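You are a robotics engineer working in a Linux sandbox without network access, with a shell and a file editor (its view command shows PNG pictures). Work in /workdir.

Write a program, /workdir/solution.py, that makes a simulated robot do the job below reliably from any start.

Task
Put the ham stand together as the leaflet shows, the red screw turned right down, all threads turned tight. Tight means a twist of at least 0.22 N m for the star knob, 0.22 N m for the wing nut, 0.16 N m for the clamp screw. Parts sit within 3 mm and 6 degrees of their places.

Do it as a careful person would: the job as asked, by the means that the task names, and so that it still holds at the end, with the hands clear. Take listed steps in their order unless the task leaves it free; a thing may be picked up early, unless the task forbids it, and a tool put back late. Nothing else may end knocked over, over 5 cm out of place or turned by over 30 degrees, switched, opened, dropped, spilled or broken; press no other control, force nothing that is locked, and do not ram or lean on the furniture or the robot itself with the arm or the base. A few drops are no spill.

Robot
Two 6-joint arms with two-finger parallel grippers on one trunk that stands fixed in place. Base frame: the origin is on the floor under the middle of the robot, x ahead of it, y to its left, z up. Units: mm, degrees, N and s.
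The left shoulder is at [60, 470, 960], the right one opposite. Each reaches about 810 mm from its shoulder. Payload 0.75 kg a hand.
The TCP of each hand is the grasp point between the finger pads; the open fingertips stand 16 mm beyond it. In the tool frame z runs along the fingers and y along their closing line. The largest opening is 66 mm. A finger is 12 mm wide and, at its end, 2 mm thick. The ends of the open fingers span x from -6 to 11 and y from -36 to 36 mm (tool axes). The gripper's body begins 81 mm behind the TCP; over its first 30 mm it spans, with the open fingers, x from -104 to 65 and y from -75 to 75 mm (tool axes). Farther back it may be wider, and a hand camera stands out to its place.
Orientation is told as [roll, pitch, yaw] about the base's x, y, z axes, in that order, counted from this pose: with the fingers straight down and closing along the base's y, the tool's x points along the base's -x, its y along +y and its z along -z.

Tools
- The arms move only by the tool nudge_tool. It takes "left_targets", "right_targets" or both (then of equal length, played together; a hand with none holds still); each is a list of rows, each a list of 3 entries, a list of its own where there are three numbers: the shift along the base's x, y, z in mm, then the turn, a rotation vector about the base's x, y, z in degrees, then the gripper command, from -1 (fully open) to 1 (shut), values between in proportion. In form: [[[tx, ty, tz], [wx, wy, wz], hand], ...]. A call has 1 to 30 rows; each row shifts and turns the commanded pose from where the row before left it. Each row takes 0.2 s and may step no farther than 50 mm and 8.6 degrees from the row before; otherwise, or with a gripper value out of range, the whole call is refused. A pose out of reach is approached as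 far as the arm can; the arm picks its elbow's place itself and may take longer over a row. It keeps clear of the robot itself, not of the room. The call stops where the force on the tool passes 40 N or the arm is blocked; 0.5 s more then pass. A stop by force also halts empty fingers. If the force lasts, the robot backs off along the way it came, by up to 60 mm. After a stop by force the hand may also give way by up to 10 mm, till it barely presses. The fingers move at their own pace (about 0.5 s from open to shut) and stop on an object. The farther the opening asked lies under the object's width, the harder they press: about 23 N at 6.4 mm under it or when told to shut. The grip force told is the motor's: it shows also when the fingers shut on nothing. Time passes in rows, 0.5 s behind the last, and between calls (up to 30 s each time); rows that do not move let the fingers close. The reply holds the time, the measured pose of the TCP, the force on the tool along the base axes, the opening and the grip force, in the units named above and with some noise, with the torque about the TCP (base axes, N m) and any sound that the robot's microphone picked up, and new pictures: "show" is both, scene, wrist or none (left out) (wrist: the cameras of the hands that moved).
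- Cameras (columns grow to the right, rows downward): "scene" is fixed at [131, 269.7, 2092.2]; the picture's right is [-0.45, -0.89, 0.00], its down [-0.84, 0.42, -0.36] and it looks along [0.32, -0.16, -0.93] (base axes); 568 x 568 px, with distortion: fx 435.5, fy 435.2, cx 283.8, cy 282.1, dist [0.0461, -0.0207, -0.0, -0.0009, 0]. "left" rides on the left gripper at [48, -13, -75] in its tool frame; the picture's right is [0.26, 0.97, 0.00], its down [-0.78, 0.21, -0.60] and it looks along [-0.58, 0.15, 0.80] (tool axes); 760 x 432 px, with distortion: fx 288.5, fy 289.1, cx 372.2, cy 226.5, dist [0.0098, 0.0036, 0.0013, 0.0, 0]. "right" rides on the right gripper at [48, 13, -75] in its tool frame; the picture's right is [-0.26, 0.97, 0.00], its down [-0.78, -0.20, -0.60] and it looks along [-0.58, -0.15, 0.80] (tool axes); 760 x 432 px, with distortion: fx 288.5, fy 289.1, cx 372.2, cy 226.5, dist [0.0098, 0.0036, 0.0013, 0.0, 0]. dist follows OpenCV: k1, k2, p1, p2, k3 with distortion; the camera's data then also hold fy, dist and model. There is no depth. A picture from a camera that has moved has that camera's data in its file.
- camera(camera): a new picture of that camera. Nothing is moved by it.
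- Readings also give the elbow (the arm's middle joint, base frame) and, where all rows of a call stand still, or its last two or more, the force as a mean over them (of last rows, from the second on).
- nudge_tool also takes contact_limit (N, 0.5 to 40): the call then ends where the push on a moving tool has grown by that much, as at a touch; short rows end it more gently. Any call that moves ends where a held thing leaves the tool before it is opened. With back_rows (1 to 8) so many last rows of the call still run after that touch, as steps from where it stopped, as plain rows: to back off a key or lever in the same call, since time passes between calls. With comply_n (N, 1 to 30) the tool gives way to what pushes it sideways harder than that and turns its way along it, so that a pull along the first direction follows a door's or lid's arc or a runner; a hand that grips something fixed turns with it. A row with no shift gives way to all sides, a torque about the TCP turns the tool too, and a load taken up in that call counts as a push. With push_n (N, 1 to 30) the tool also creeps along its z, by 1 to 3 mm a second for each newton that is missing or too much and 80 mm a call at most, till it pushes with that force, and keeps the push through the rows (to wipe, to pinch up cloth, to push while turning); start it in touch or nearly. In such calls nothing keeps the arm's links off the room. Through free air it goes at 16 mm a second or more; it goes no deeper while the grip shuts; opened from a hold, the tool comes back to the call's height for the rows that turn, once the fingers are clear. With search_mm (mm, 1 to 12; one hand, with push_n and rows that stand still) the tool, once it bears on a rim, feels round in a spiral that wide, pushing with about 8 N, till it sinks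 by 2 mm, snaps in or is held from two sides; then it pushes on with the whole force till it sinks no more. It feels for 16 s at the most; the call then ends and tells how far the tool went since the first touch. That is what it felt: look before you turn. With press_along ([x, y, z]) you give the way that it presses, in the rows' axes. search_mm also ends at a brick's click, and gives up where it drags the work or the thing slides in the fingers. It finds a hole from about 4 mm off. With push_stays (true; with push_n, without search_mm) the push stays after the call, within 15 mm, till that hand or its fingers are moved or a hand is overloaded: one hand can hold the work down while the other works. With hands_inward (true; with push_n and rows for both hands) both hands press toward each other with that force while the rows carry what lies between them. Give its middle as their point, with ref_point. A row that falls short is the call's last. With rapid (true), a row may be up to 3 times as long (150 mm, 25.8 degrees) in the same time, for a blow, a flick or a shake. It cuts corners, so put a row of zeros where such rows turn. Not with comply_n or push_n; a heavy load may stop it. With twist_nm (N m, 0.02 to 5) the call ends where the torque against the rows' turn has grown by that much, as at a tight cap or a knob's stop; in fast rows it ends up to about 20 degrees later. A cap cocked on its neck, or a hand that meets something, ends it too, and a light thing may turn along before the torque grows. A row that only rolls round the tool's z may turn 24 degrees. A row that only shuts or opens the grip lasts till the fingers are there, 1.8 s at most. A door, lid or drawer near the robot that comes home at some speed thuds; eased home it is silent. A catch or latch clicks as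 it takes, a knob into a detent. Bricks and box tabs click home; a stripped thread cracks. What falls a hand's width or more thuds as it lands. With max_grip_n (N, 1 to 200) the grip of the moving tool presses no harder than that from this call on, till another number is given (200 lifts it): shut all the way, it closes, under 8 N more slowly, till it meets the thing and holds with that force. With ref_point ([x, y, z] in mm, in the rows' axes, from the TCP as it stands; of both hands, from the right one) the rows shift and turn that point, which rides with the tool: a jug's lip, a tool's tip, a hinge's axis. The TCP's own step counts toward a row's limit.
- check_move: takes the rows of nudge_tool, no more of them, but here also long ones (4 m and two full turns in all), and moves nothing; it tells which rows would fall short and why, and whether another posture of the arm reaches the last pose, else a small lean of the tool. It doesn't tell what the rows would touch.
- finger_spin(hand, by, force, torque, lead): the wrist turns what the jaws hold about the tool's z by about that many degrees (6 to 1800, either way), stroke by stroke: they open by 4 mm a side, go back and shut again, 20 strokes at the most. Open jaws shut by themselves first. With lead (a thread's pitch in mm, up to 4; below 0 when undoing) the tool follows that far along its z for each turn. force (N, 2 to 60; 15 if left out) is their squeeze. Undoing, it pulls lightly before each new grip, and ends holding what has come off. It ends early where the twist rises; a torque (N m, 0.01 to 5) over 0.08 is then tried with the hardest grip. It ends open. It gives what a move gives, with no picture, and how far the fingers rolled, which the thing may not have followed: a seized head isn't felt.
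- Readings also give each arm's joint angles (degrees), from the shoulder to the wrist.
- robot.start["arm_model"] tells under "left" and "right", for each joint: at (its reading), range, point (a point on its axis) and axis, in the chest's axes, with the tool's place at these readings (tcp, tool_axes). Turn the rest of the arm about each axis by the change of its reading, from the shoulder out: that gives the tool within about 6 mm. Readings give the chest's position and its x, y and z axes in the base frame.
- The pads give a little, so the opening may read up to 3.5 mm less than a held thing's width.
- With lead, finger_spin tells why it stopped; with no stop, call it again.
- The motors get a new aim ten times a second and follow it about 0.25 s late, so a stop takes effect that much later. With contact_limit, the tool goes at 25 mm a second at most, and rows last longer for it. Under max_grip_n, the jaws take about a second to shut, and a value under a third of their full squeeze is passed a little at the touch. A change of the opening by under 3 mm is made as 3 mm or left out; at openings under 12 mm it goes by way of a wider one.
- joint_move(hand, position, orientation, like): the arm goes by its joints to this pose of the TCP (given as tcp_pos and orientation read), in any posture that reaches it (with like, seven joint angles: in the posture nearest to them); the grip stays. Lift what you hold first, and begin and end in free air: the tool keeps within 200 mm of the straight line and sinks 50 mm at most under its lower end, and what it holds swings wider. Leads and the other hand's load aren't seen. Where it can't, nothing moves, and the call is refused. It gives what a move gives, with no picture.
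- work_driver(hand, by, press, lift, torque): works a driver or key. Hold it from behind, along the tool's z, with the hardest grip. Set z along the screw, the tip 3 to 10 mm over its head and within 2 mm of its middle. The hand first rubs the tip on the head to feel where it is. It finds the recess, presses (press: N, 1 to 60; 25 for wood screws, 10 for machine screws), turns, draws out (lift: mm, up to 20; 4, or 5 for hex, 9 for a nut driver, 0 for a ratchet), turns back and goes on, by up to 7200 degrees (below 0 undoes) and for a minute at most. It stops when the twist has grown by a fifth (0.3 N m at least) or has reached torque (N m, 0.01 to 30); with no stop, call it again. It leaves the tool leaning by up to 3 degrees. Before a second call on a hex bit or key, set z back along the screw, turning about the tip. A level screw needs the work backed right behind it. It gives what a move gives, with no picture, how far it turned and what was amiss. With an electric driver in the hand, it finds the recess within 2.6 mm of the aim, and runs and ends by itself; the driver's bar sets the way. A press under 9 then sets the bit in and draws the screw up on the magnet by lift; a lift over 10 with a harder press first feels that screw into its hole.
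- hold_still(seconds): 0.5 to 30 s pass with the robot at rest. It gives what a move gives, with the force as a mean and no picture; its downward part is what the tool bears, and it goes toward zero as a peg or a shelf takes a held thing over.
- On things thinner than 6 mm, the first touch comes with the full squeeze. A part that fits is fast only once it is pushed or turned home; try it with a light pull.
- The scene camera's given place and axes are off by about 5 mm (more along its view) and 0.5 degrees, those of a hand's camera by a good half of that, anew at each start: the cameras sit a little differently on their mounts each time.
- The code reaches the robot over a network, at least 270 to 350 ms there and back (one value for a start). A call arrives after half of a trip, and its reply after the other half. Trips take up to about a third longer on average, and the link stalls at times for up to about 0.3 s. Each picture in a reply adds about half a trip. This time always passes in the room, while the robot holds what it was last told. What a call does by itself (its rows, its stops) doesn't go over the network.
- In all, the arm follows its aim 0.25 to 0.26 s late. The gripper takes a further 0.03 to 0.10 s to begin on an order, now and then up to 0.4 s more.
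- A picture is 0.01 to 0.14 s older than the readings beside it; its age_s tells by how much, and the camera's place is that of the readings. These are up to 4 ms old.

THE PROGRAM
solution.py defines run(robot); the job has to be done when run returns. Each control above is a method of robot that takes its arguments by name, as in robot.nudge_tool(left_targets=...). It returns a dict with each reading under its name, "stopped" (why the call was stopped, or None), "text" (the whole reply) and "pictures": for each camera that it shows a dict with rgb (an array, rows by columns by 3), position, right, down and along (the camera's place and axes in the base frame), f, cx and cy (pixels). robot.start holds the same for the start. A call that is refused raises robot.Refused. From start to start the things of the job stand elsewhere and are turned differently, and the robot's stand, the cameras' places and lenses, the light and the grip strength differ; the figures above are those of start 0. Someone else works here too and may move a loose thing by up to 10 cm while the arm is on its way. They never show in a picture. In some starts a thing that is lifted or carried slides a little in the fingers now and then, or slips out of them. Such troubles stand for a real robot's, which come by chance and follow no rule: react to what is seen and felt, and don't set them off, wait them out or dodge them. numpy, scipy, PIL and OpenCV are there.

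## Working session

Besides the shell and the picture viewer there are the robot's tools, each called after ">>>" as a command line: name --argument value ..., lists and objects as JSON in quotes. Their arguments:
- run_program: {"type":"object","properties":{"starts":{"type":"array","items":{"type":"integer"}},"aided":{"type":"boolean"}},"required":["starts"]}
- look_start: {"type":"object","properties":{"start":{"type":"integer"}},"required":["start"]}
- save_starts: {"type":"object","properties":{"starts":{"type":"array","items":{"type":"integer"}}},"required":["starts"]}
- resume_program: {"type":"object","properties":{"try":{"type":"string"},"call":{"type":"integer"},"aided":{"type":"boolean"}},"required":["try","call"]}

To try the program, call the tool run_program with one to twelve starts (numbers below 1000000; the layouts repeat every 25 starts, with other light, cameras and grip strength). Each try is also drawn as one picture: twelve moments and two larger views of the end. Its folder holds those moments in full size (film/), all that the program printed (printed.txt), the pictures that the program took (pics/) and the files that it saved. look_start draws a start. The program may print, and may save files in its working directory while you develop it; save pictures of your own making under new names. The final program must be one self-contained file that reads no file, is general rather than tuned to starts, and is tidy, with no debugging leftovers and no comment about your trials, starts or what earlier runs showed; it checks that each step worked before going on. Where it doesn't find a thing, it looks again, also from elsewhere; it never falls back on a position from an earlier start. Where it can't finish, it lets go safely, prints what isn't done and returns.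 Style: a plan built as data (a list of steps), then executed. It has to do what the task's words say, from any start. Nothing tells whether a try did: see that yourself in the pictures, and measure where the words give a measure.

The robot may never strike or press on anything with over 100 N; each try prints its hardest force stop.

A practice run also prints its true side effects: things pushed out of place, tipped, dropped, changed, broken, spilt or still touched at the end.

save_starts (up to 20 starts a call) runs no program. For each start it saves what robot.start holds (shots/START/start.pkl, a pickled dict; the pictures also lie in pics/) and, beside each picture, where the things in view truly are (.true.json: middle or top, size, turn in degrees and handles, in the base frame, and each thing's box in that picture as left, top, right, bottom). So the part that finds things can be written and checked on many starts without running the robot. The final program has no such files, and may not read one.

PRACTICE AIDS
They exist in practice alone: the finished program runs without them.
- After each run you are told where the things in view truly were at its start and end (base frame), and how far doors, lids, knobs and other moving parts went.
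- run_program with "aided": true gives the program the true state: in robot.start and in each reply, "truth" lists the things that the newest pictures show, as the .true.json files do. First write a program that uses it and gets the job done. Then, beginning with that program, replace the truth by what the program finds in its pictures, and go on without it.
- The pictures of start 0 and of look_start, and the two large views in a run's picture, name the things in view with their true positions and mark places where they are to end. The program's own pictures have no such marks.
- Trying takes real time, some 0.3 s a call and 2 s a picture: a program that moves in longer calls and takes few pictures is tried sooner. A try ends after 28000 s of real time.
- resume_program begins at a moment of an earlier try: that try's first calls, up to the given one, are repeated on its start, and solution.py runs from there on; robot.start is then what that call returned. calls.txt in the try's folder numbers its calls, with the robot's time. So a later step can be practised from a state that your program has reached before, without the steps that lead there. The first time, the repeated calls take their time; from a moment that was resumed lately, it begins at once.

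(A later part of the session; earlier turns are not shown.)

```bash
cd /workdir; cat src/70_bench.py dev_log.py dev_run.py dev.py
```

```text
# ---------------------------------------------------------------------------------------------
# What is known of the workplace, and the looks that find it out.
# ---------------------------------------------------------------------------------------------
KIT = {'foot': 1, 'nut': 2, 'cradle': 1, 'dish': 1, 'pin': 2, 'ring': 2, 'column': 2, 'yoke': 1, 'sleeve': 2, 'bar': 1,
       'knob': 2, 'screw': 1}
STAND = {'board': BOARD, 'post': POSTS}
UNSURVEYED = ([box((-130, 232), (200, 600), (0, 100)), box((-130, 232), (-660, -50), (0, 85)),
               plate([(125, 0), (390, 0), (300, 270)], 290) - 160 * EY]
              + [lathe([(14, 0), (14, ROD_TOP + 10)], (x, ROD_Y)) for x in (-ROD_X, ROD_X)])
# The left arm's survey: the spot looked at, the bearing from the arm's own and the tilt; the right one's is mirrored.
SURVEY = [(120, 560, 0, 10), (-40, 520, 35, -10), (-20, 380, -30, -10), (130, 400, 20, 20), (110, 250, -35, 25),
          (-30, 250, 25, 0), (40, 150, 10, 25), (0, 60, -15, 20), (30, -20, 15, 40), (-20, 130, -40, 30),
          (60, 330, -60, 15), (60, 450, 55, 25)]
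GOOD_FIT, SURE_FIT = 0.5, 0.75
USUAL_SIDE = {kind: -400 if kind in ('foot', 'nut', 'cradle', 'dish', 'pin', 'screw') else 400 for kind in KIT}


@dataclass(eq=False)
class Part:
    kind: str
    pose: np.ndarray
    seated: bool = False

    @property
    def shape(self):
        return PARTS[self.kind]

    @property
    def centre(self):
        return apply(self.pose, self.shape.middle)


def board_centre(views, around, reach):
    """Where the views together show most of a board's top."""
    grid = np.moveaxis(np.mgrid[-reach - 80:reach + 80:3, -reach - 210:reach + 210:3, DECK:DECK + 1][..., 0], 0, -1) + around
    evidence = sum(view.shows(grid) * (view.chance('board', view.project(grid)) - 0.4) for view in views)
    score = cv2.blur(evidence, (133, 50), borderType=cv2.BORDER_CONSTANT)
    if score.max() < 0.15:
        raise Trouble('the board is not in sight')
    return grid[np.unravel_index(score.argmax(), score.shape)] - DECK * EZ


def settled(kind, placement):
    """A part's pose without the slight tilt that a fit gives to what in truth lies flat."""
    shape, up = PARTS[kind], placement[2, :3]
    lies = [EZ, -EZ] + ([EY, -EY] if shape.symmetry else [unit(up * (1, 1, 0) + 1e-9)])
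    nearest = min(lies, key=lambda lie: angle(lie, up))
    if np.radians(angle(nearest, up)) * shape.radius > 0.9:
        return placement
    return about(apply(placement, shape.middle), swing(placement[:3, :3] @ nearest, EZ)) @ placement


class Bench:
    def __init__(self, robot):
        self.arms = [Arm(robot, side) for side in SHOULDERS]
        self.parts, self.board, self.scenery, self.busy = [], np.eye(4), UNSURVEYED, None
        self.shunned, self.looked_after, self.last_seen = [], [], {}

    def room(self, without=None):
        parts = [apply(part.pose, piece) for part in self.parts if part is not without for piece in part.shape.pieces]
        return Room(self.scenery + [apply(self.board, piece) for piece in POSTS.pieces] + parts, self.shunned)

    def blockers(self, near, without=None):
        """What may hide something at this point."""
        return ([(part.shape, part.pose) for part in self.parts if part is not without and norm(part.centre - near) < 220]
                + [(FURNITURE, np.eye(4))] + [(shape, self.board) for shape in STAND.values() if without is not None])

    def go(self, arm, goal, room, load=np.zeros((0, 3)), opening=None):
        """Takes an arm to a posture, the other one having made way."""
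        if self.busy not in (None, arm):
            self.park()
        self.busy, points = arm, np.vstack([finger_skin(arm.opening), finger_skin(opening or arm.opening), load])
        stops = route(arm, room.whole, goal, points)
        arm.width = opening or arm.width
        arm.travel(stops)

    def park(self):
        if self.busy:
            self.go(self.busy, self.busy.parked, self.room())
            self.busy = None

    def find_board(self):
        """Lifts both hands well over the counter and looks for the board from there."""
        views = []
        for arm in self.arms:
            arm.travel([np.clip(arm.solve(shifted(arm.tool, 50 * EZ)), JOINT_LOW, JOINT_HIGH), arm.parked])
        for arm in self.arms:
            for bearing in (10, 35, 60):
                arm.travel([backward(pose([290, 0, 235], aim(0, 15))) - arm.hand * bearing * np.eye(6)[0]])
                views.append(arm.look())
            arm.travel([arm.parked])
        centre = board_centre(views, np.array([480, 80, COUNTER]), 300)
        for arm in self.arms:
            rebase(arm, [], pose(-centre))

    def sweep(self, arm, lower=0):
        """Views of all that lies on an arm's side of the counter."""
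        room, views = self.room(), []
        for x, y, bearing, tilt in SURVEY:
            target = np.array([x, arm.hand * y, 0.0])
            for more in range(0, 60, 5):
                rotation = aim(heading(target - arm.base[:3, 3]) + arm.hand * bearing, tilt + more)
                sight = rotation @ arm.mount[:3, :3] @ unit(np.array([0, -0.42, 1]))
                eye = target + sight / sight[2] * ((275 if y > 330 else 330) - lower - 1.5 * more)
                joints = arm.solve(pose(eye - rotation @ arm.mount[:3, 3], rotation))
                if leeway(joints) > 0 and room.whole.room_for(arm, joints[None], finger_skin(WIDEST))[0] > 13:
                    with suppress(NoWay):
                        self.go(arm, joints, room, opening=WIDEST)
                        views.append(arm.look())
                    break
        return views

    def survey(self):
        """Calibrates both arms on the board and finds the leaflet and the parts."""
        self.find_board()
        views = []
        for arm in self.arms:
            own = self.sweep(arm)
            level(arm, own, calibrate(arm, own))
            fit = refine(STAND, pose(board_centre(own, np.zeros(3), 60)), own, (9, 9, 0.3, 0.03, 0.03, 2), (10, 6, 3, 2, 1.2, 1.2))
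            if fit.share < 0.4:
                raise Trouble('the board is not where it seemed to be')
            rebase(arm, own, inverse(fit.pose))
            views += own
        self.scenery = [apply(find_leaflet(views), LEAFLET_STAND)]
        self.spot(KIT, views)
        for kind in filter(self.missing, KIT):
            self.search(kind)

    def missing(self, kind):
        return KIT[kind] - sum(part.kind == kind for part in self.parts)

    def spot(self, kinds, views):
        """Adds the missing parts of these kinds that the views show, and looks more closely where they leave doubt."""
        found = hulls(views)
        for closely, kind in itertools.product((False, True), sorted(kinds, key=lambda kind: -PARTS[kind].radius)):
            shape, (points, votes) = PARTS[kind], found[kind]
            for _ in range(4):
                known = [part for part in self.parts if part.kind == kind]
                for part in known:
                    votes = votes * (shape.distance(apply(inverse(part.pose), points)) > 9)
                if not self.missing(kind) or votes.sum() < 2:
                    break
                centre = likeliest(shape, points, votes)
                close = self.looks_at(centre, (170, 220), 3) if closely else []
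                fit = identify(kind, centre, views + close, self.blockers(centre, kind))
                part = Part(kind, settled(kind, fit.pose))
                if fit.score > (0.45 if closely else 0.53) and all(norm(part.centre - other.centre) > 8 for other in known):
                    self.parts.append(part)
                else:
                    votes = votes * (norm(points - centre, axis=1) > 1.3 * shape.radius)

    def look_at(self, arm, target, distances, unlike, room, load=np.zeros((0, 3))):
        """A view of a point, from well aside of some other places; None if the arm has no such outlook."""
        joints, cameras, space = lookouts(arm, room.whole, target, distances, np.vstack([finger_skin(arm.opening), load]))
        sights = target - cameras[:, :3, 3]
        apart = np.min([angle(sights, target - eye) for eye in unlike] + [np.full(len(joints), 50)], axis=0)
        costs = norm((joints - arm.joints) * (1, 1, 1, 0.5, 0.5, 0.5), axis=1) / 8 - apart + norm(sights, axis=1) / 6 - space
        for k in np.argsort(costs)[:3]:
            with suppress(NoWay):
                self.go(arm, joints[k], room, load)
                return arm.look()

    def looks_at(self, target, distances, count, arm=None, unlike=()):
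        arm = arm or min(self.arms, key=lambda arm: norm(arm.base[:3, 3] - target))
        room, views = self.room(), []
        for _ in range(count):
            view = self.look_at(arm, target, distances, [*unlike, *(view.pose[:3, 3] for view in views)], room)
            views += [view] if view else []
        return views

    def locate(self, part, views):
        """Fits a loose part anew about where it is thought to be, whichever way up it lies there."""
        if not views:
            raise NoWay('there is no place to look at the part from')
        kind, blockers = part.kind, self.blockers(part.centre, part)
        guesses = [part.pose] + [part.pose @ about(part.shape.middle, 180 * EX)] * (kind == 'column')
        fits = [refine({kind: part.shape}, guess, views, (5, 5, 3, 8, 8, 12), (6, 3, 2, 1.2, 1.2), blockers, grounded=True)
                for guess in guesses]
        fit = judge(kind, fits, views, blockers)[0]
        if fit.score < SURE_FIT:
            other = identify(kind, apply(fit.pose, part.shape.bulk), views, blockers)
            fit = other if other.score > fit.score + 0.03 else fit
        if fit.score < GOOD_FIT or presence(kind, fit.pose, views[-1], blockers) < 0.4:
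            raise Lost('the part is not where it was')
        part.pose = settled(kind, nearest_twin(kind, fit.pose, part.pose))

    def forget(self, part):
        self.parts.remove(part)
        self.last_seen[part.kind] = part.centre

    def catch_up(self, part, views):
        """Looks after the loose neighbours of a part that the views miss in their places."""
        for other in self.parts:
            if other not in (part, *self.looked_after) and not other.seated and norm(other.centre - part.centre) < 200:
                shares = [presence(other.kind, other.pose, view, self.blockers(other.centre, other)) for view in views]
                if min(shares) < 0.1 and not any(0.4 < share < 1 for share in shares):
                    self.looked_after.append(other)
                    try:
                        self.locate(other, self.looks_at(other.centre, (150, 210), 2))
                    except Lost:
                        self.forget(other)
                        self.search(other.kind)
                    raise Trouble(f'a {other.kind} beside it seems to have been moved')

    def search(self, kind):
        """Looks for missing parts of a kind: first round where one was last seen, then all over the counter."""
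        near = self.last_seen.pop(kind, None)
        side = USUAL_SIDE[kind] if near is None else near[1]
        if near is not None:
            self.spot([kind], self.looks_at(near * (1, 1, 0) + 15 * EZ, (260, 320), 4))
        for lower, arm in itertools.product((50, 90), sorted(self.arms, key=lambda arm: abs(arm.base[1, 3] - side))):
            if self.missing(kind):
                self.spot([kind], self.sweep(arm, lower))

import pickle,time,json,os
np.set_printoptions(suppress=True,linewidth=200,precision=2)
class Spy:
    """records what the robot is told and answers"""
    def __init__(s,robot): s._r=robot; s.start=robot.start; s.Refused=robot.Refused; s.log=[]; s.last=robot.start; s.n=0
    def __getattr__(s,name):
        def f(**k):
            r=getattr(s._r,name)(**k); s.last=r; s.n+=1
            odd=[a for a in r if 'reach' in a]
            if r.get('stopped') or odd: print('   !',s.n,r.get('stopped'),odd)
            s.log.append((name,k,{a:b for a,b in r.items() if a not in('pictures','text')})); return r
        return f
def layout_of(start):
    """board centre in the base frame, from the aided truth"""
    for s in range(25):
        T=json.load(open(f'/workdir/shots/{s}/pics/000_scene.true.json'))['things']
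        if sum(any(norm(np.subtract(t['centre'],u['centre']))<3 for u in start['truth']) for t in T)>9: return s,np.r_[np.array(json.load(open('/workdir/boards.json'))[str(s)])+[2,-2],900]
KIND={'column foot ring':'ring','turned column':'column','spacer sleeve':'sleeve','steady pin':'pin','notched yoke':'yoke','clamp bar':'bar','cradle foot':'foot','ham cradle':'cradle','drip dish':'dish','star knob':'knob','wing nut':'nut','clamp screw':'screw'}

import glob,traceback,sys,copy,resource
cv2.setNumThreads(1)
START=int(os.getcwd().split('start')[-1].split('_')[0]); SPY=JOB=None; SHOTS=[]; TRUTH={}; CUR=[None]
WB=np.r_[np.array(json.load(open('/workdir/boards.json'))[str(START%25)])+[2,-5],900]
LOG=open('log.txt','w')
def log(*a):
    for f in [LOG]+[sys.stdout]*(a[0] in('FAILED','   !')): print('[%d %.0f]'%(SPY.n,SPY.clock),*[('%.2f'%x if isinstance(x,float) else x) for x in a],flush=True,file=f)
def pv(T): return '(%.1f %.1f %.1f|%.0f %.0f %.0f)'%(*T[:3,3],*turn_vector(T))
def terr(p):
    C=[t for t in SPY.truth if KIND.get(t['name'])==p.kind]
    if not C: return ''
    t=min(C,key=lambda t:norm(t['centre']-WB-p.centre)); return 'truth%+.1f%+.1f%+.1f tilt %d/%.0f'%(*(t['centre']-WB-p.centre),t['tilt'],angle(p.pose[:3,2],EZ))
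class Spy:
    def __init__(s,robot): s._r=robot; s.start=robot.start; s.Refused=robot.Refused; s.log=[]; s.n=0; s.clock=robot.start.get('clock',0); s.truth=[]; s.limit=1e9
    def __getattr__(s,name):
        def f(**k):
            if s.clock>s.limit and name=='camera': s.limit=1e9; raise GiveUp('DEV time cap')
            r=getattr(s._r,name)(**k); s.n+=1; s.clock=r.get('clock',s.clock)
            if name=='camera': s.truth=r.get('truth',[])
            odd={a:r[a] for a in r if 'reach' in a or 'sound' in a or 'hear' in a}
            if r.get('stopped') and 'twist_nm' not in k or odd: log('   !',r.get('stopped'),odd,sys._getframe(3).f_code.co_name,sys._getframe(4).f_code.co_name)
            s.log.append((s.n,name,k,{a:b for a,b in r.items() if a not in('pictures','truth')})); return r
        return f
def spy(cls,name):
    def deco(g):
        f=getattr(cls,name); setattr(cls,name,lambda s,*a,**k:g(f,s,*a,**k))
    return deco
@spy(Arm,'look')
def _(f,a,*w):
    v=LASTVIEW[0]=f(a,*w); fr=sys._getframe(2); tag='<'.join(x.name for x in traceback.extract_stack()[::-1] if x.name not in('_','<lambda>'))[:70]; v.no=len(SHOTS)
    cv2.imwrite('v%03d.jpg'%v.no,v.rgb[...,::-1],[cv2.IMWRITE_JPEG_QUALITY,96]); h=JOB.held
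    SHOTS.append(dict(no=v.no,n=SPY.n,tag=tag,step=CUR[0],side=a.side,joints=v.joints,opening=v.opening,pose=v.pose,mount=a.mount,pic=dict(f=v.focus[0],fy=v.focus[1],cx=v.centre[0],cy=v.centre[1],dist=v.dist),truth=SPY.truth,
        parts=[(p.kind,p.pose,p.seated,id(p)) for p in JOB.parts],held=h and (id(h.part),h.hold,dict(h.pinch.__dict__)),board=JOB.board,scenery=JOB.scenery,fits=[]))
    return v
@spy(Bench,'spot')
def _(f,s,kinds,views):
    for v in views: SHOTS[v.no].update(pose=v.pose,mount=v.arm.mount)
    n=len(s.parts); f(s,kinds,views); SPY.truth=[t for v in views for t in SHOTS[v.no]['truth']]
    bad=[(p.kind,p.centre.round(),terr(p)) for p in s.parts[n:] if min([norm(t['centre']-WB-p.centre) for t in SPY.truth if KIND.get(t['name'])==p.kind]+[99])>4 or len(kinds)==1]
    log('spot',len(views),'views; odd',bad if SPY.truth else [(p.kind,p.centre.round()) for p in s.parts[n:] if len(kinds)==1],'missing',[k for k in KIT if s.missing(k)])
LASTFIT=[None]
_judge=judge
def judge(*a,**k): r=_judge(*a,**k); LASTFIT[0]=r[0]; return r
def lf(): return '%.2f/%.2f'%(LASTFIT[0].share,LASTFIT[0].overlap) if LASTFIT[0] else ''
@spy(Bench,'locate')
def _(f,s,p,views):
    old=p.pose; ok=False
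    try: f(s,p,views); ok=True
    finally:
        if views: SHOTS[views[-1].no]['fits'].append((p.kind,p.pose,ok)); log('  locate v%d'%views[-1].no,ok,'moved %.1f'%displacement(p.kind,old,p.pose),lf(),terr(p))
@spy(Job,'confirm')
def _(f,s,step):
    p=step.part; r=f(s,step); log('  confirm v%d'%(len(SHOTS)-1),r,lf(),pv(inverse(s.seat(step))@LASTFIT[0].pose),terr(p)); return r
@spy(Job,'approach')
def _(f,s,p,*a):
    k=f(s,p,*a); log('  pick',k.arm.side,'at',p.centre.round(),'cost %.1f'%k.cost,'pinch',[i for i,x in enumerate(PINCHES[p.kind]) if x is k.grasp.pinch][0],'tilt %.0f'%angle(k.tool[:3,2],-EZ),'hold',pv(k.grasp.hold)); return k
@spy(Held,'check')
def _(f,h,*a):
    old=h.hold; n=len(SHOTS)
    try: return f(h,*a)
    finally:
        SHOTS[n]['fits'].append((h.part.kind,h.part.pose,'held')); d=inverse(h.hold)@old
        log('  hold v%d'%n,'open %.1f/%.1f'%(h.arm.opening,h.pinch.width),'shift(tool)',(apply(inverse(h.hold),h.part.shape.middle)-apply(inverse(old),h.part.shape.middle)).round(1),turn_vector(d).round(0),lf(),terr(h.part))
LASTVIEW=[None]
@spy(Job,'fit_seat')
def _(f,s,*a): f(s,*a); log('  board',s.board[:3,3].round(1),'yaw %.2f'%turn_vector(s.board)[2],*([pv(s.host(a[0]).part.pose)] if s.host(a[0]) else []))
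@spy(Held,'touch_down')
def _(f,s,d): log('  put down',pv(d.pose),'fall',d.fall,'cost %.1f'%d.cost); f(s,d)
@spy(Held,'enter')
def _(f,s,step,seat,*a):
    n=SPY.n; r=f(s,step,seat,*a); log('  enter',r,'calls',SPY.n-n,'tilt %.0f'%angle(s.arm.tool[:3,2],-EZ),'off',pv(inverse(shifted(seat,step.depth*EZ))@s.pose),'F',s.arm.force); return r
@spy(Job,'let_go')
def _(f,s,*a,**k): log('  let go at',pv(s.held.pose),'F',s.held.arm.force); return f(s,*a,**k)
@spy(Thread,'tighten')
def _(f,s): log('  turning',s.arm.side,'tilt %.0f'%angle(s.hold[:3,2],-EZ),s.first,s.span,'h %.1f'%s.height); return f(s)
@spy(Thread,'stroke')
def _(f,s,start):
    r=f(s,start); s.n=getattr(s,'n',0)+1
    if r[1] or s.n<4 or s.part.kind=='nut': log('  stroke',s.n,'%.0f->%.0f'%(start,r[0]),r[1],'open',s.arm.opening,'M',s.arm.torque,'F',s.arm.force)
    return r
@spy(Thread,'watch')
def _(f,s):
    h,y=s.height,s.yaw; f(s); p=s.part; p.pose=s.placed(s.height,s.yaw); SHOTS[-1]['fits'].append((p.kind,p.pose,'thread')); log('  thread v%d'%SHOTS[-1]['no'],'z %.1f->%.1f'%(h,s.height),'yaw %.0f->%.0f'%(wrap(y),wrap(s.yaw)),lf(),terr(p))
_print=print
def print(*a,**k):
    if 'file' in k: return _print(*a,**k)
    log('   !',*a)
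def save():
    pickle.dump(dict(shots=SHOTS,log=SPY.log,WB=WB),open('rec.pkl','wb'))
def checkpoint(left):
    JOB.arms[0].send([],wait=True); st=dict(JOB.__dict__); st['arms']=[{k:v for k,v in a.__dict__.items() if k!='robot'} for a in JOB.arms]; st['busy']=JOB.busy and JOB.busy.side; st['parts']=[dict(p.__dict__) for p in JOB.parts]; st['steps']=[JOB.parts.index(q.part) if q.part in JOB.parts else None for q in PLAN]; st.pop('held',0); st.pop('robot',0)
    pickle.dump((st,left,SPY.n),open('ck_%.1f.pkl'%SPY.clock,'wb')); save(); log('CHECKPOINT next',left[:1],'cpu %.0f mem %d'%(time.process_time(),resource.getrusage(0).ru_maxrss/1000))
def run(robot):
    global SPY,JOB
    SPY=Spy(robot); JOB=job=Job(SPY); left=list(STEPS(START))
    try:
        if SPY.clock>0:
            ck=min(glob.glob('/workdir/runs/*_start%d*/ck_*.pkl'%START),key=lambda f:(round(abs(float(f.split('ck_')[1][:-4])-SPY.clock),1),-os.path.getmtime(f))); st,old,SPY.n=pickle.load(open(ck,'rb')); log('resume',ck)
            for a,d in zip(job.arms,st.pop('arms')): a.__dict__.update(d)
            job.__dict__.update(st); job.busy=next((a for a in job.arms if a.side==st['busy']),None); job.parts=[Part(**d) for d in st['parts']]; [setattr(q,'part',job.parts[i]) for q,i in zip(PLAN,st['steps']) if i is not None]; left=[k for k in left if old and k>=old[0]]
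        else: job.survey(); checkpoint(left)
        while left:
            CUR[0]=k=left.pop(0); step=PLAN[int(k)]; log('STEP',k,step.name); SPY.limit=SPY.clock+CAP
            try: job.do(step)
            except Exception as e:
                log('FAILED',repr(e),'' if isinstance(e,(Trouble,GiveUp)) else traceback.format_exc(),[x.name for x in traceback.extract_tb(e.__traceback__) if x.name not in('_','<lambda>')])
                job.stand_down()
                if not GO_ON: break
            checkpoint(left)
        job.park()
    finally: save()
import glob,sys
for f in sorted(glob.glob('/workdir/src/*.py'))+['/workdir/dev_log.py']: exec(compile(open(f).read(),f,'exec'))
class Fake:
    def __init__(s,start): s.start=start
def loadrun(run):
    D=pickle.load(open(f'/workdir/runs/{run}/data.pkl','rb')); arms={h:Arm(Fake(D['start']),h) for h in SHOULDERS}; V=[]
    for a in arms.values(): a.base=shifted(a.base,-D['W'])
    for s in D['shots']:
        p=dict(s['pic'],rgb=cv2.imread(f'/workdir/runs/{run}/'+s['file'])[...,::-1].copy())
        if s['side']=='scene': v=View(p,arms['left'],arms['left'].joints,0); v.arm=None
        else: a=arms[s['side']]; a.opening=s['opening']; v=View(p,a,s['joints'],a.opening)
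        v.shot=s; V.append(v)
    return D,arms,V
def sheet(ims,cols,k=1,name='view/a.png'):
    ims=[cv2.resize(i,None,fx=k,fy=k,interpolation=cv2.INTER_AREA if k<1 else cv2.INTER_CUBIC) for i in ims]
    while len(ims)%cols: ims.append(np.zeros_like(ims[0]))
    cv2.imwrite('/workdir/'+name,np.vstack([np.hstack(ims[i:i+cols]) for i in range(0,len(ims),cols)])[...,::-1])
def loadcal(run):
    D,arms,V=loadrun(run); out,P=pickle.load(open(f'/workdir/runs/{run}/cal.pkl','rb'))
    for h,a in arms.items(): a.base,a.offsets,a.mount,a.X=out[h]
    for v,p in zip(V,P): v.pose=p
    return D,arms,V
def rect(v,o,u,w,W,H,k=4,gain=1.2,grid=10):
    a,b=np.meshgrid((np.arange(int(W*k))+.5)/k-W/2,H/2-(np.arange(int(H*k))+.5)/k)
    uv=v.project(np.array(o)+a[...,None]*np.array(u)+b[...,None]*np.array(w)).astype('f')
    im=cv2.remap(v.rgb,uv[...,0],uv[...,1],cv2.INTER_CUBIC); im=(255*np.clip(im/255*gain,0,1)**.8).astype(np.uint8); ov=im.copy()
    for t in range(-900,901,grid) if grid else []:
        X_=int((t+W/2)*k); Y_=int((H/2-t)*k); col=(255,0,0) if t==0 else (0,255,255)
        cv2.line(ov,(X_,0),(X_,im.shape[0]),col,1); cv2.line(ov,(0,Y_),(im.shape[1],Y_),col,1)
    return cv2.addWeighted(im,.75,ov,.25,0)
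def grad_border(view,kind,uv,n,is_rim,rg):
    rg=round(float(np.median(rg))*4)/4
    if not hasattr(view,'soft'): view.soft=cv2.GaussianBlur(np.sqrt(view.rgb.astype('f')/255),(0,0),.7)
    d=np.arange(-rg-1,rg+1.01,.25); Q=uv[:,None]+n[:,None]*d[:,None]; tt=np.c_[-n[:,1],n[:,0]][:,None]
    prof=np.mean([cv2.remap(view.soft,(Q+tt*k)[...,0].astype('f'),(Q+tt*k)[...,1].astype('f'),cv2.INTER_CUBIC) for k in (-1.5,0,1.5)],0)
    g=np.linalg.norm(prof[:,4:]-prof[:,:-4],axis=2); d=d[2:-2]; j=(g*np.exp(-.5*(d/rg)**2)).argmax(1); r=np.arange(len(j))
    for _ in range(4): j=np.clip(j,1,len(d)-2); j=j+np.stack([g[r,j-1],g[r,j],g[r,j+1]]).argmax(0)-1
    return d[j],np.minimum(g[r,j]/.05,1)*(j>0)*(j<len(d)-1)
def draw(v,items,centre=None,sz=(100,100),k=3,gain=1.3):
    c=v.project(np.array(centre,float)) if centre is not None else np.array(sz)/2
    M=np.array([[k,0,(sz[0]/2-c[0])*k],[0,k,(sz[1]/2-c[1])*k]])
    im=cv2.warpAffine(np.clip(v.rgb*gain,0,255).astype(np.uint8),M,(int(sz[0]*k),int(sz[1]*k)),flags=cv2.INTER_CUBIC)
    for sh,T in items:
        o=outline(sh,T,v)
        for u,h in zip(o[1]*k+M[:,2],o[4]): cv2.circle(im,(int(u[0]*8),int(u[1]*8)),7,(255,0,255) if h else (0,255,0),-1,cv2.LINE_AA,3)
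    return im
RUNS=sorted(f.split('/')[-2] for f in glob.glob('/workdir/runs/01[0-2]*/data.pkl'))
def loadal(run):
    D,arms,V=loadrun(run); out,P=pickle.load(open(f'/workdir/runs/{run}/cal2.pkl','rb')); D['W']=D['W']+[0,-3,0]
    for h,a in arms.items(): a.base,a.offsets,a.mount,a.X=out[h]
    for v,p in zip(V,P): v.pose=p
    return D,arms,V
def truth_poses(t,W):
    sh=PARTS[KIND[t['name']]]; c=np.array(t['centre'])-W; sz=np.array(t['size']); H=t['foot_top_z'][1]-t['foot_top_z'][0]
    if t['tilt']==0: Rs=[turn([0,0,t['yaw']])]
    else:
        a=np.radians(np.arange(0,360,1.)); tl=np.radians(t['tilt']); up=np.c_[np.sin(tl)*np.cos(a),np.sin(tl)*np.sin(a),np.cos(tl)+0*a]
        Rs=[]; ok=abs(abs(up)@sz-H); good=np.nonzero(ok<max(1.2,ok.min()+.3))[0]; keep=[]
        for i in sorted(good,key=lambda i:ok[i]):
            if all(angle(up[i],up[j])>5 for j in keep): keep.append(i)
        for u in up[keep]: Rs.append(Rotation.from_euler('xyz',[np.arctan2(u[1],u[2]),-np.arcsin(u[0]),np.radians(t['yaw'])]).as_matrix())
    return [pose(c-R@sh.middle,R) for R in Rs]
def rec(run): return pickle.load(open(glob.glob(f'/workdir/runs/{run}/rec.pkl')[0],'rb'))
class Mount:
    def __init__(s,d): s.mount=d['mount']; s.side=d['side']; s.opening=d['opening']
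    def place(s,j): return np.eye(4)
def shot(run,R,n):
    d=R['shots'][n]; v=View(dict(d['pic'],rgb=cv2.imread(f'/workdir/runs/{run}/v%03d.jpg'%n)[...,::-1].copy()),Mount(d),d['joints'],d['opening']); v.pose=d['pose']; v.shot=d; v.tool=v.pose@inverse(d['mount']); return v
```

```bash
cd /workdir; cat train.py; cat lab_a.log lab_b.log; tail -3 train4.log; ls -la solution.py
```

```text
# usage: train.py OUT STEPS LR [INIT] ; data/*.jpg (RGB order) + *.png labels
import os,sys; os.environ['OPENBLAS_NUM_THREADS']='1'
import numpy as np,cv2,glob,pickle,time
from scipy.linalg.blas import sgemm
cv2.setNumThreads(1); F=np.float32
E=lambda k,d:type(d)(os.environ.get(k,d))
CH=eval(E('CH','(24,56,96,112,112)')); MIX=np.array([[.55,4,-2.5],[.55,-4,-2.5],[.55,0,5]],F)
EQ=E('EQ',4)
def expand(W,kind):
    """W: (k,k,in,out/EQ) -> matrix (k*k*in, out); kinds: first (plain input), mid, head (plain output)"""
    if kind=='bias': return np.tile(W,EQ)
    if kind=='hb': return W
    if kind=='head': return np.tile(W[0,0],(EQ,1))
    f=np.concatenate([np.rot90(W if kind=='first' else np.roll(W,r*W.shape[2]//EQ,2),r) for r in range(EQ)],3)
    if kind=='first': f=f.reshape(3,2,3,2,4,-1).transpose(0,2,1,3,4,5)
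    return f.reshape(-1,f.shape[-1])
def spec():
    S=[('first',6,4,CH[0],1)]
    blk=lambda c:[('mid',3,c,c,1),('mid',1,c,c,.3)]
    for a,b in zip(CH,CH[1:]): S+=[('mid',1,a,b,.7)]+blk(b)
    S+=blk(CH[-1])
    for l in range(len(CH)-2,-1,-1): S+=[('mid',1,CH[l+1],CH[l],.4)]+blk(CH[l])+([('head',1,CH[l],17,.1)] if l<3 else [])
    return S
SPEC=spec()
def init(rng):
    P=[]
    for kind,k,i,o,g in SPEC:
        sh=(k,k,i//EQ,o) if kind=='head' else (k,k,i,o//EQ); P+=[rng.normal(0,g*(2/i/k/k)**.5,sh).astype(F),np.zeros(sh[3],F)]
    P[-1][0]=3; P[-1][16]=-3
    return P
IDX=None
def full(P):
    global IDX
    if IDX is None:
        ar=lambda p:np.arange(p.size).reshape(p.shape); IDX=[(expand(ar(P[2*j]),s[0]),expand(ar(P[2*j+1]),'hb' if s[0]=='head' else 'bias')) for j,s in enumerate(SPEC)]
    return [np.vstack([P[2*j].ravel()[a],P[2*j+1][b]]) for j,(a,b) in enumerate(IDX)]
def gather(G,P):
    out=[]
    for j,(a,b) in enumerate(IDX): out+=[np.bincount(a.ravel(),G[j][:-1].ravel()).reshape(P[2*j].shape).astype(F),np.bincount(b,G[j][-1]).astype(F)]
    return out
def up(x): return cv2.resize(x,None,fx=2,fy=2,interpolation=cv2.INTER_LINEAR)
K4=np.array([.25,.75,.75,.25],F)
def upT(g): return np.ascontiguousarray(cv2.sepFilter2D(g,-1,K4,K4,anchor=(1,1),borderType=cv2.BORDER_REPLICATE)[::2,::2])
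def s2d(x): h,w,c=x.shape; return x.reshape(h//2,2,w//2,2*c).transpose(0,2,1,3).reshape(h//2,w//2,4*c)
def d2s(x): h,w,c=x.shape; return x.reshape(h,w,2,c//2).transpose(0,2,1,3).reshape(2*h,2*w,c//4)
def padded(x):
    h,w,c=x.shape; p=np.zeros((h+3,w+2,c),F); p[1:h+1,1:w+1]=x; return p.reshape(-1,c)
def corr(p,Ws,h,w,bias):
    n=h*(w+2); y=np.empty((n,Ws[0].shape[1]),F); y[:]=bias
    for a in range(0,n,1500):
        b=min(n,a+1500)
        for k in range(9): o=k//3*(w+2)+k%3; sgemm(1.,Ws[k].T,p[a+o:b+o].T,1.,y[a:b].T,overwrite_c=1)
    return y.reshape(h,w+2,-1)[:,:w]
def conv(x,W):
    h,w,c=x.shape; p=padded(x); Ws=W[:-1].reshape(9,c,-1); y=np.maximum(corr(p,Ws,h,w,W[-1]),0)
    def back(g,G,need=True):
        g=g*(y>0); q=padded(g); n=h*(w+2); gq=q[w+3:w+3+n]; Gs=G[:-1].reshape(9,c,-1)
        for a in range(0,n,1000):
            b=min(n,a+1000)
            for k in range(9): o=k//3*(w+2)+k%3; Gs[k]+=p[a+o:b+o].T@gq[a:b]
        G[-1]+=np.ones(n,F)@gq
        if need: return corr(q,np.ascontiguousarray(Ws[::-1].transpose(0,2,1)),h,w,0)
    return y,back
def lin(x,W,relu=False):
    h,w,c=x.shape; f=x.reshape(-1,c); y=f@W[:-1]+W[-1]
    if relu: np.maximum(y,0,out=y)
    def back(g,G):
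        g=g.reshape(h*w,-1)
        if relu: g=g*(y>0)
        G[:-1]+=f.T@g; G[-1]+=np.ones(len(g),F)@g; return (g@W[:-1].T).reshape(h,w,c)
    return y.reshape(h,w,-1),back
def nconv(x,W):
    c=x.shape[2]; r=1/np.sqrt(np.einsum('ijk,ijk->ij',x,x)[...,None]/F(c)+F(.1)); u=x*r; y,b=conv(u,W)
    def back(g,G): g=b(g,G); return (g-u*(np.einsum('ijk,ijk->ij',g,u)[...,None]/F(c)))*r
    return y,back
NORM=E('NORM',1)
def net(x,P):
    B=[]; it=iter(P); M=[]
    def do(f,x,*a): y,b=f(x,next(it),*a); B.append(b); return y
    block=lambda x:x+do(lin,do(nconv if NORM else conv,x))
    x=do(conv,s2d(x)); S=[]
    for _ in CH[1:]:
        S.append(x); m=np.maximum(np.maximum(x[::2,::2],x[1::2,::2]),np.maximum(x[::2,1::2],x[1::2,1::2])); M.append((x,m)); x=block(do(lin,m))
    x=block(x); y=None
    for l in range(len(S)-1,-1,-1):
        x=block(S[l]+up(do(lin,x)))
        if l<3: y=do(lin,x)+(0 if y is None else up(y))
    def back(gy,G):
        Z=list(zip(B,G))
        def un(g,*a): b,Gi=Z.pop(); return b(g,Gi,*a)
        K=[]; g=0
        for l in range(len(S)):
            if l<3: g=g+un(gy); gy=upT(gy)
            g=g+un(un(g)); K.append(g); g=un(upT(g))
        g=g+un(un(g))
        for _ in S:
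            g=un(g+un(un(g))); x,m=M.pop(); k=K.pop(); h,w,c=m.shape
            g=k+((x.reshape(h,2,w,2,c)==m[:,None,:,None])*g[:,None,:,None]).reshape(x.shape)
        un(g,False)
    return y,back
def prep(rgb,mask):
    x=cv2.log((rgb.astype(F)+12)/100)@MIX if E('LOG',1) else rgb.astype(F)/64-1.5
    return np.dstack([x*(mask==0)[...,None],mask.astype(F)])
class Data:
    def __init__(s,files,rng):
        s.rng=rng; s.new=[f.split('/')[-1][:3]>'012' for f in files]; s.I=[np.fromfile(f,np.uint8) for f in files]; s.L=[np.fromfile(f[:-3]+'png',np.uint8) for f in files]; s.spots=[[] for _ in range(17)]; s.sprites=[[] for _ in range(13)]
        for i,f in enumerate(files):
            L=cv2.imdecode(s.L[i],0); C=np.where(L<64,L&15,99); im=None; new=f.split('/')[-1][:3]>='015'
            for k in range(17):
                y,x=np.nonzero(C[::2,::2]==k if k<16 else (L[::2,::2]&(16+64+128))==16)
                if len(y)<6: continue
                for j in rng.integers(len(y),size=int(np.clip(len(y)**.5/(6 if k in(0,13,15) else 5),1,8 if k in(0,13,15) else 16))*(E('NUT',4) if new and k==9 and len(y)>200 else 1)): s.spots[k].append((i,int(2*x[j]),int(2*y[j])))
                if 0<k<13 and len(y)>150 and (rng.random()<E('SPR',.5) or new and k==9):
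                    n,cc,st,_=cv2.connectedComponentsWithStats((C==k).astype(np.uint8))
                    for c in range(1,n):
                        x0,y0,w,h,ar=st[c]
                        if ar<600 or x0<4 or y0<4 or x0+w>756 or y0+h>428: continue
                        win=np.s_[y0-3:y0+h+3,x0-3:x0+w+3]; m=(cc[win]==c).astype(np.uint8); ring=cv2.dilate(m,np.ones((3,3)))>m
                        if np.mean((C[win][ring]!=0)&(C[win][ring]<13)&(k!=9)|(C[win][ring]==99))>.12: continue
                        if im is None: im=cv2.imdecode(s.I[i],1)
                        s.sprites[k].append((im[win].copy(),L[win]*m))
        if E('VERB',0): print('spots',[len(a) for a in s.spots],'sprites',[len(a) for a in s.sprites],flush=True)
        p=np.ones(17); p[0]=5; p[9]=4.5; p[6]=1.6; p[3]=1.4; p[14]=2; p[15]=.5; p[16]=1.5; s.p=p/p.sum()
    def sample(s,N=E('N',160),plain=False):
        r=s.rng; k=r.choice(17,p=s.p); i,x,y=s.spots[k][r.integers(len(s.spots[k]))]; im=cv2.imdecode(s.I[i],1); L=cv2.imdecode(s.L[i],0)
        def aff(x,y,sc,to,an):
            M=cv2.getRotationMatrix2D((float(x),float(y)),an,sc); M[:,2]+=to-np.array([x,y])
            if r.random()<.5: M[0]*=-1; M[0,2]+=2*to[0]
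            return M
        sc=np.exp(r.normal(.02,.17)) if r.random()<.93 or s.new[i] else r.uniform(1.3,2.2); M=aff(x,y,sc,r.uniform(N/5,N*.8,2),r.uniform(0,360) if r.random()<.6 else r.normal(0,10))
        im=cv2.warpAffine(im,M,(N,N),flags=cv2.INTER_CUBIC,borderMode=cv2.BORDER_REPLICATE).astype(F); L=cv2.warpAffine(L,M,(N,N),flags=cv2.INTER_NEAREST,borderValue=128)
        g0=im[L<128].mean()/110 if (L<128).any() else 1
        for _ in range(0 if plain else r.choice([0,0,0,0,1,1,2])):
            k=r.integers(1,13) if r.random()<.75 else 9; a,b=s.sprites[k][r.integers(len(s.sprites[k]))]; sc=np.exp(r.uniform(-.3,.6)); sc=min(sc,200/max(b.shape)); M=aff(b.shape[1]/2,b.shape[0]/2,sc,r.uniform(20,N-20,2),r.uniform(0,360))
            a=cv2.warpAffine(a,M,(N,N),flags=cv2.INTER_CUBIC,borderMode=cv2.BORDER_REPLICATE).astype(F)*F(g0**.5*r.uniform(.75,1.2)); al=cv2.warpAffine((b>0).astype(F),M,(N,N))
            if sc>1.2: al=np.clip((cv2.GaussianBlur(al,(0,0),.45*sc)-.5)*sc*1.2+.5,0,1)
            b=k+16*(cv2.warpAffine(((b&16)>0).astype(F),M,(N,N))>.5); m=(al>.5)&(L<128); L[m]=b[m]; im+=(a-im)*cv2.GaussianBlur(al,(0,0),.6)[...,None]
        if r.random()<.12 and not plain:
            for _ in range(r.integers(1,3)): c=r.uniform(30,N-30,2); an=r.uniform(0,7); cv2.fillConvexPoly(L,np.array([c]+[c+400*np.array([np.cos(an+d),np.sin(an+d)]) for d in(0,r.uniform(.4,1.2))]).astype(np.int32),128)
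        gain=cv2.resize(np.exp(r.normal(0,.08,(3,3))).astype(F),(N,N),interpolation=cv2.INTER_CUBIC)[...,None]*np.exp(r.normal(0,.02,3)+r.normal(0,.15)).astype(F)
        im=cv2.pow(np.maximum(im,0)/128,float(np.exp(r.normal(0,.1))))*128*gain
        if r.random()<.3: im=cv2.GaussianBlur(im,(0,0),r.uniform(.4,1.1))
        if r.random()<.5: im+=r.standard_normal((N,N,1),F)*F(r.uniform(0,5))
        return np.clip(im,0,255),L
def lossgrad(y,L):
    h,w,_=y.shape; Q=s2d(L[...,None]).reshape(-1,4); y=y.reshape(-1,17); n=len(y); ok=(Q<64).all(1); C=Q&15; T=np.zeros((n,17),F); ar=np.arange(n)
    for j in range(4): T[ar,C[:,j]]+=.25
    T[:,16]=((Q&16)>0).mean(1); small=((C>0)&(C!=13)&(C!=15)).any(1); lab=(L&31)[::2,::2]*((L&15)!=15)[::2,::2]
    edge=cv2.morphologyEx(lab,cv2.MORPH_GRADIENT,np.ones((3,3),np.uint8)).ravel()>0
    wt=(ok*(1+1.5*small+2.5*edge)).astype(F)/n; z=np.ascontiguousarray(y[:,:16].T); z-=z.max(0); e=np.exp(z); S=e.sum(0); g=np.empty((n,17),F); g[:,:16]=(e/S).T
    g[:,16]=p=1/(1+np.exp(-np.clip(y[:,16],-30,30))); l=wt@(np.log(S)-np.einsum('ij,ji->i',T[:,:16],z)); l2=-wt@np.log(np.maximum(1-abs(p-T[:,16]),1e-6))
    g-=T; g*=wt[:,None]; g[:,16]*=1.5; return np.array([l,l2]),g.reshape(h,w,17)
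def ortho(M):
    X=M.T if M.shape[0]>M.shape[1] else M; X=X/(np.linalg.norm(X)+1e-9)
    for _ in range(5): A=X@X.T; X=3.4445*X+(-4.775*A+2.0315*A@A)@X
    return X.T if M.shape[0]>M.shape[1] else X
def quant(W,step):
    s=max(np.sqrt((W**2).mean())*step*(1 if W.size>3000 else .5 if W.size>1000 else .2 if W.ndim>1 else .1),abs(W).max()/127,1e-6); return (np.round(W/s)*s).astype(F),s
if __name__=='__main__':
    import multiprocessing as mp
    out,steps,lr0=sys.argv[1],int(sys.argv[2]),float(sys.argv[3]); rng=np.random.default_rng(int(time.time())); P=pickle.load(open(sys.argv[4],'rb')) if len(sys.argv)>4 else init(rng)
    files=sorted(glob.glob('/workdir/data/*.jpg')); hold=E('HOLD','start27,014_start3,014_start2').split(','); D=Data([f for f in files if not any(h in f for h in hold)],rng); QS=E('Q',0.); EV=E('EV',500); NB=E('NB',12)
    DV=Data([f for f in files if any(h in f for h in hold)] or files[::20],np.random.default_rng(0)); VAL=[DV.sample(256,True) for _ in range(150)]; VAL=[(a.astype(np.uint8),b) for a,b in VAL]; del DV
    def grads(Pq,n):
        U=full(Pq); G=[0*u for u in U]; L=0
        for j in range(n): im,lab=D.sample(E('N2',256) if j==0 else E('N',160)); y,back=net(prep(im,lab>=128),U); l,g=lossgrad(y,lab); back(g*F(1.8 if j==0 else 1),G); L+=l/NB
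        return gather(G,Pq),L
    def worker(c):
        D.rng=np.random.default_rng(os.getpid())
        while True: c.send(grads(c.recv(),NB//2))
    two=E('TWO',0)
    if two: c1,c2=mp.Pipe(); mp.Process(target=worker,args=(c2,),daemon=True).start()
    EMA=[p.copy() for p in P]; M=[0*p for p in P]; V=[0*p for p in P]; acc=np.zeros(2); t0=time.time(); gn=1; print('params',sum(p.size for p in P),flush=True)
    for t in range(1,steps+1):
        Pq=[quant(p,QS)[0] for p in P] if QS else P
        if two: c1.send(Pq); G,l=grads(Pq,NB//2); G2,l2=c1.recv(); G=[a+b for a,b in zip(G,G2)]; l=l+l2
        else: G,l=grads(Pq,NB)
        acc+=l; lr=lr0*min(1,t/100)*min(1,E('DECAY',1.4)*(1-t/steps)+.01); n=sum((g**2).sum() for g in G)**.5; gn=.98*gn+.02*min(n,3*gn) if t>1 else n; c=min(1,2*gn/n)
        for i,(p,g,m,v) in enumerate(zip(P,G,M,V)):
            g*=c; m*=.92; m+=.08*g; v*=.99; v+=.01*g*g; u=m/(np.sqrt(v/(1-.99**t))+1e-9)
            if p.ndim>1:
                if SPEC[i//2][0]!='head': z=(.92*m+.08*g).reshape(-1,p.shape[3]); u=(ortho(z)*(.25*max(z.shape)**.5)).reshape(p.shape)
                p*=1-lr*E('WD',.05)
            p-=F(lr)*u
        for e,p in zip(EMA,P): e+=(p-e)*F(max(.003,1/t))
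        if t%EV==0: pickle.dump(EMA,open(out+'.ema','wb')); U=full(Pq if QS else EMA); print(t,(acc/EV).round(4),np.mean([lossgrad(net(prep(a,b>=128),U)[0],b)[0] for a,b in VAL],0).round(4),int(time.time()-t0),flush=True); acc[:]=0; pickle.dump(P,open(out,'wb'))
    pickle.dump(P,open(out,'wb'))
016_start8 40
016_start10 53
82000 [0.5641 0.034 ] [0.2963 0.0152] 20281
84000 [0.5627 0.0332] [0.2914 0.0153] 20772
86000 [0.5566 0.0342] [0.2914 0.0161] 21210
-rw-r--r-- 1 agent agent 304349 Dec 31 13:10 solution.py
```

```bash
cd /workdir; cat slides.py v2.py v4.py; OPENBLAS_NUM_THREADS=1 python slides.py 2>&1 | tail -60
```

```text
from label import *
import collections
for run in sorted(glob.glob('runs/01[4-9]_*/rec.pkl'))+sorted(glob.glob('runs/02*/rec.pkl')):
    run=run.split('/')[1]
    if len(sys.argv)>1 and not any(run.startswith(a) for a in sys.argv[1:]): continue
    R=rec(run); WB=R['WB']; eps=[]; last=None
    for s in R['shots']:
        h=s['held']
        if not h: last=None; continue
        kind=next(p[0] for p in s['parts'] if p[3]==h[0]); tool=s['pose']@inverse(s['mount']); c=apply(tool@inverse(h[1]),PARTS[kind].middle)
        C=[t for t in s['truth'] if KIND.get(t['name'])==kind]; t=min(C,key=lambda t:norm(t['centre']-WB-c),default=None)
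        if last!=h[0]: eps.append((kind,[])); last=h[0]
        if t and norm(t['centre']-WB-c)<60: eps[-1][1].append((s['no'],apply(inverse(tool),t['centre']-WB),s['opening'],s['tag'].split('<')[1],tool[2,:3],s['n']))
    n=0; out=[]
    for kind,E in eps:
        for a,b in zip(E,E[1:]):
            n+=1
            if norm(b[1]-a[1])>2.8 or abs(a[2]-b[2])>.7: out.append('   %s v%d %s d=%s open %.1f->%.1f down=%s'%(kind,b[0],b[3],(b[1]-a[1]).round(0),a[2],b[2],(-b[4]).round(1)))
    print(run,len(eps),'holds',n,'pairs'); print('\n'.join(out))
from label import *
ims=[]; mode=os.environ.get('M','f')
for spec in sys.argv[1:]:
    r,ns=spec.split(':'); run=r if 'start' in r else '%03d_start%s'%(int(r.split('.')[0]),r.split('.')[1]); R=rec(run)
    for n in eval('[%s]'%ns):
        v=shot(run,R,n); d=v.shot; items=[(PARTS[f[0]],f[1]) for f in d['fits']][-1:]; kind=PLAN[d['step']].kind if d['step'] is not None else None
        c=apply(items[0][1],items[0][0].middle) if items else apply(v.tool,[0,0,10]); z=float(os.environ.get('Z',1.5)); sz=(380/z,300/z)
        for it in ([items] if mode=='f' else [[],items] if mode=='b' else [[]]): im=draw(v,it,c,sz,z,1.15); cv2.putText(im,'%s %d %s'%(r,n,d['tag'][:18]),(3,14),0,.5,(255,255,0)); ims.append(im)
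        if mode=='n':
            L=cv2.resize(np.argmax([v.labels[l] for l in LABELS[:-1]],0).astype(np.uint8),(760,432),interpolation=0); L[v.covered>0]=128; v.rgb=show(v.rgb,L); ims.append(draw(v,items,c,sz,z,1))
sheet(ims,4)
# v4.py KIND RUN:ids ... crops round the nearest KIND with label borders
from label import *
ims=[]; kind=sys.argv[1]; k=float(os.environ.get('Z',1))
for spec in sys.argv[2:]:
    r,ns=spec.split(':'); run='%03d_start%s'%(int(r.split('.')[0]),r.split('.')[1]); LB=pickle.load(open(f'runs/{run}/lab.pkl','rb')); R=rec(run)
    for n in eval('[%s]'%ns):
        f=f'data/{run}_{n:03d}.jpg'
        if not os.path.exists(f): continue
        im=cv2.imread(f); L=cv2.imread(f[:-3]+'png',0); e=cv2.morphologyEx(L,cv2.MORPH_GRADIENT,np.ones((2,2),np.uint8))>0; v=shot(run,R,n); v.pose=LB[n]['pose']
        i=min((i for i in LB[n]['items'] if i['kind']==kind),key=lambda i:norm(i['pose'][:3,3]-v.pose[:3,3])); c=v.project(apply(i['pose'],PARTS[kind].middle))
        C=cv2.dilate(np.where(L<64,L&15,0).astype(np.uint8),np.ones((2,2),np.uint8)); im=np.clip(im*1.3,0,255).astype(np.uint8); im[(L&64)>0]//=2; im[e]=im[e]//2+np.where(C[e][:,None]==KINDS.index(kind),(0,255,0),(255,0,0))//2
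        im=cv2.warpAffine(im,np.array([[k,0,95-c[0]*k],[0,k,95-c[1]*k]]),(190,190),flags=cv2.INTER_CUBIC); cv2.putText(im,'%s %d %.2f'%(r,n,i['score']),(3,12),0,.4,(255,255,0)); ims.append(im)
sheet(ims,8)
   yoke v93 deliver d=[-18.   0. -21.] open 25.4->21.8 down=[0.7 0.  0.7]
   sleeve v115 deliver d=[ 2.  1. -0.] open 16.8->16.0 down=[ 0.4 -0.   0.9]
   knob v133 deliver d=[1. 0. 3.] open 28.5->28.5 down=[0.4 0.  0.9]
014_start4 28 holds 112 pairs

014_start5 12 holds 50 pairs

015_start0 14 holds 23 pairs
   nut v167 deliver d=[  9.  -6. -22.] open 15.5->15.5 down=[-0.2 -0.   1. ]
   nut v168 deliver d=[-8.  2. 23.] open 15.5->15.5 down=[-0.3 -0.   1. ]
   nut v169 deliver d=[-4.  3. -4.] open 15.5->15.5 down=[-0.3  0.   1. ]
   nut v170 deliver d=[ 4. -1. -3.] open 15.5->15.5 down=[-0.3 -0.   1. ]
   nut v171 deliver d=[-5. -0.  5.] open 15.5->15.5 down=[-0.3 -0.   1. ]
   nut v177 deliver d=[ -5.   1. -22.] open 15.5->15.5 down=[0.2 0.  1. ]
   nut v178 deliver d=[-3. -4. 16.] open 15.5->15.5 down=[ 0.2 -0.   1. ]
   nut v179 deliver d=[4. 4. 2.] open 15.5->15.5 down=[0.3 0.  1. ]
   nut v180 deliver d=[ 2. -0.  2.] open 15.5->15.5 down=[0.3 0.  1. ]
   nut v306 deliver d=[  8.  -0. -16.] open 15.5->15.5 down=[-0.2 -0.   1. ]
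   nut v307 deliver d=[-10.   2.  15.] open 15.5->15.5 down=[-0.3  0.   1. ]
   nut v308 deliver d=[-0. -6. -6.] open 15.5->15.5 down=[-0.3 -0.   1. ]
   nut v309 deliver d=[4. 5. 2.] open 15.5->15.5 down=[-0.3 -0.   1. ]
   nut v310 deliver d=[-2. -1.  3.] open 15.5->15.5 down=[-0.3  0.   1. ]
   nut v316 deliver d=[ -9. -10.  -8.] open 39.5->39.5 down=[ 0.3 -0.   1. ]
   nut v317 deliver d=[ 7. 10.  6.] open 39.5->39.5 down=[0.3 0.  1. ]
   nut v318 deliver d=[-17.  -2.  -1.] open 39.5->39.5 down=[-0.4  0.   0.9]
   nut v324 insert d=[  6.  -3. -26.] open 15.5->15.5 down=[-0.3  0.   1. ]
015_start2 5 holds 19 pairs
   nut v206 deliver d=[  2.  -0. -18.] open 15.5->15.5 down=[-0.2  0.   1. ]
   nut v212 deliver d=[-10. -22. -22.] open 15.5->15.5 down=[-0.3  0.   1. ]
   nut v213 deliver d=[ 5. -2. -1.] open 15.5->15.5 down=[-0.3  0.   1. ]
015_start4 6 holds 6 pairs

015_start6 12 holds 17 pairs
   nut v400 deliver d=[  7.   1. -19.] open 15.5->15.5 down=[-0.2  0.   1. ]
   nut v401 deliver d=[-10.   8.  16.] open 15.5->15.5 down=[-0.3  0.   1. ]
   nut v402 deliver d=[  2. -12.  -1.] open 15.5->15.5 down=[-0.3 -0.   1. ]
   nut v403 deliver d=[ 3.  2. -1.] open 15.5->15.5 down=[-0.3  0.   1. ]
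   nut v404 deliver d=[-2.  0.  6.] open 15.5->15.5 down=[-0.3 -0.   1. ]
   nut v410 deliver d=[-11.   1. -20.] open 15.5->15.5 down=[0.2 0.  1. ]
   nut v411 deliver d=[ 2.  1. 15.] open 15.5->15.5 down=[ 0.2 -0.   1. ]
   nut v412 deliver d=[6. 1. 1.] open 15.5->15.5 down=[ 0.3 -0.   1. ]
   nut v414 deliver d=[ 3. -1.  4.] open 15.5->15.5 down=[0.3 0.  1. ]
016_start10 10 holds 11 pairs
   nut v158 insert d=[-2. -0. -1.] open 15.5->15.5 down=[-0.3 -0.   1. ]
016_start11 13 holds 24 pairs
   yoke v82 lower d=[ 1.  0. -4.] open 25.5->25.5 down=[-0. -0.  1.]
   bar v160 deliver d=[7. 1. 8.] open 25.5->25.5 down=[0.5 0.  0.9]
016_start12 15 holds 54 pairs
   cradle v197 deliver d=[ 5. -0. -0.] open 37.3->37.0 down=[ 0.7 -0.   0.7]
016_start13 15 holds 31 pairs
   yoke v94 lower d=[-32.  -0. -31.] open 25.5->22.0 down=[ 0.7 -0.   0.7]
   bar v124 deliver d=[ 4. -6. 53.] open 25.8->4.0 down=[-0.1 -0.1  1. ]
016_start8 8 holds 6 pairs

016_start9 24 holds 56 pairs
   ring v47 deliver d=[-4. -0. -1.] open 37.5->37.5 down=[-0.1  0.   1. ]
   yoke v109 lower d=[ -5.  -0. -47.] open 25.5->21.4 down=[0.2 0.1 1. ]
   yoke v112 deliver d=[-5.  0.  4.] open 21.4->21.4 down=[0.9 0.  0.5]
   sleeve v311 deliver d=[-9. -1. 21.] open 17.5->17.5 down=[-0.5  0.   0.9]
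   sleeve v312 lower d=[-1.  1. -9.] open 17.5->17.5 down=[-0.5 -0.   0.8]
```

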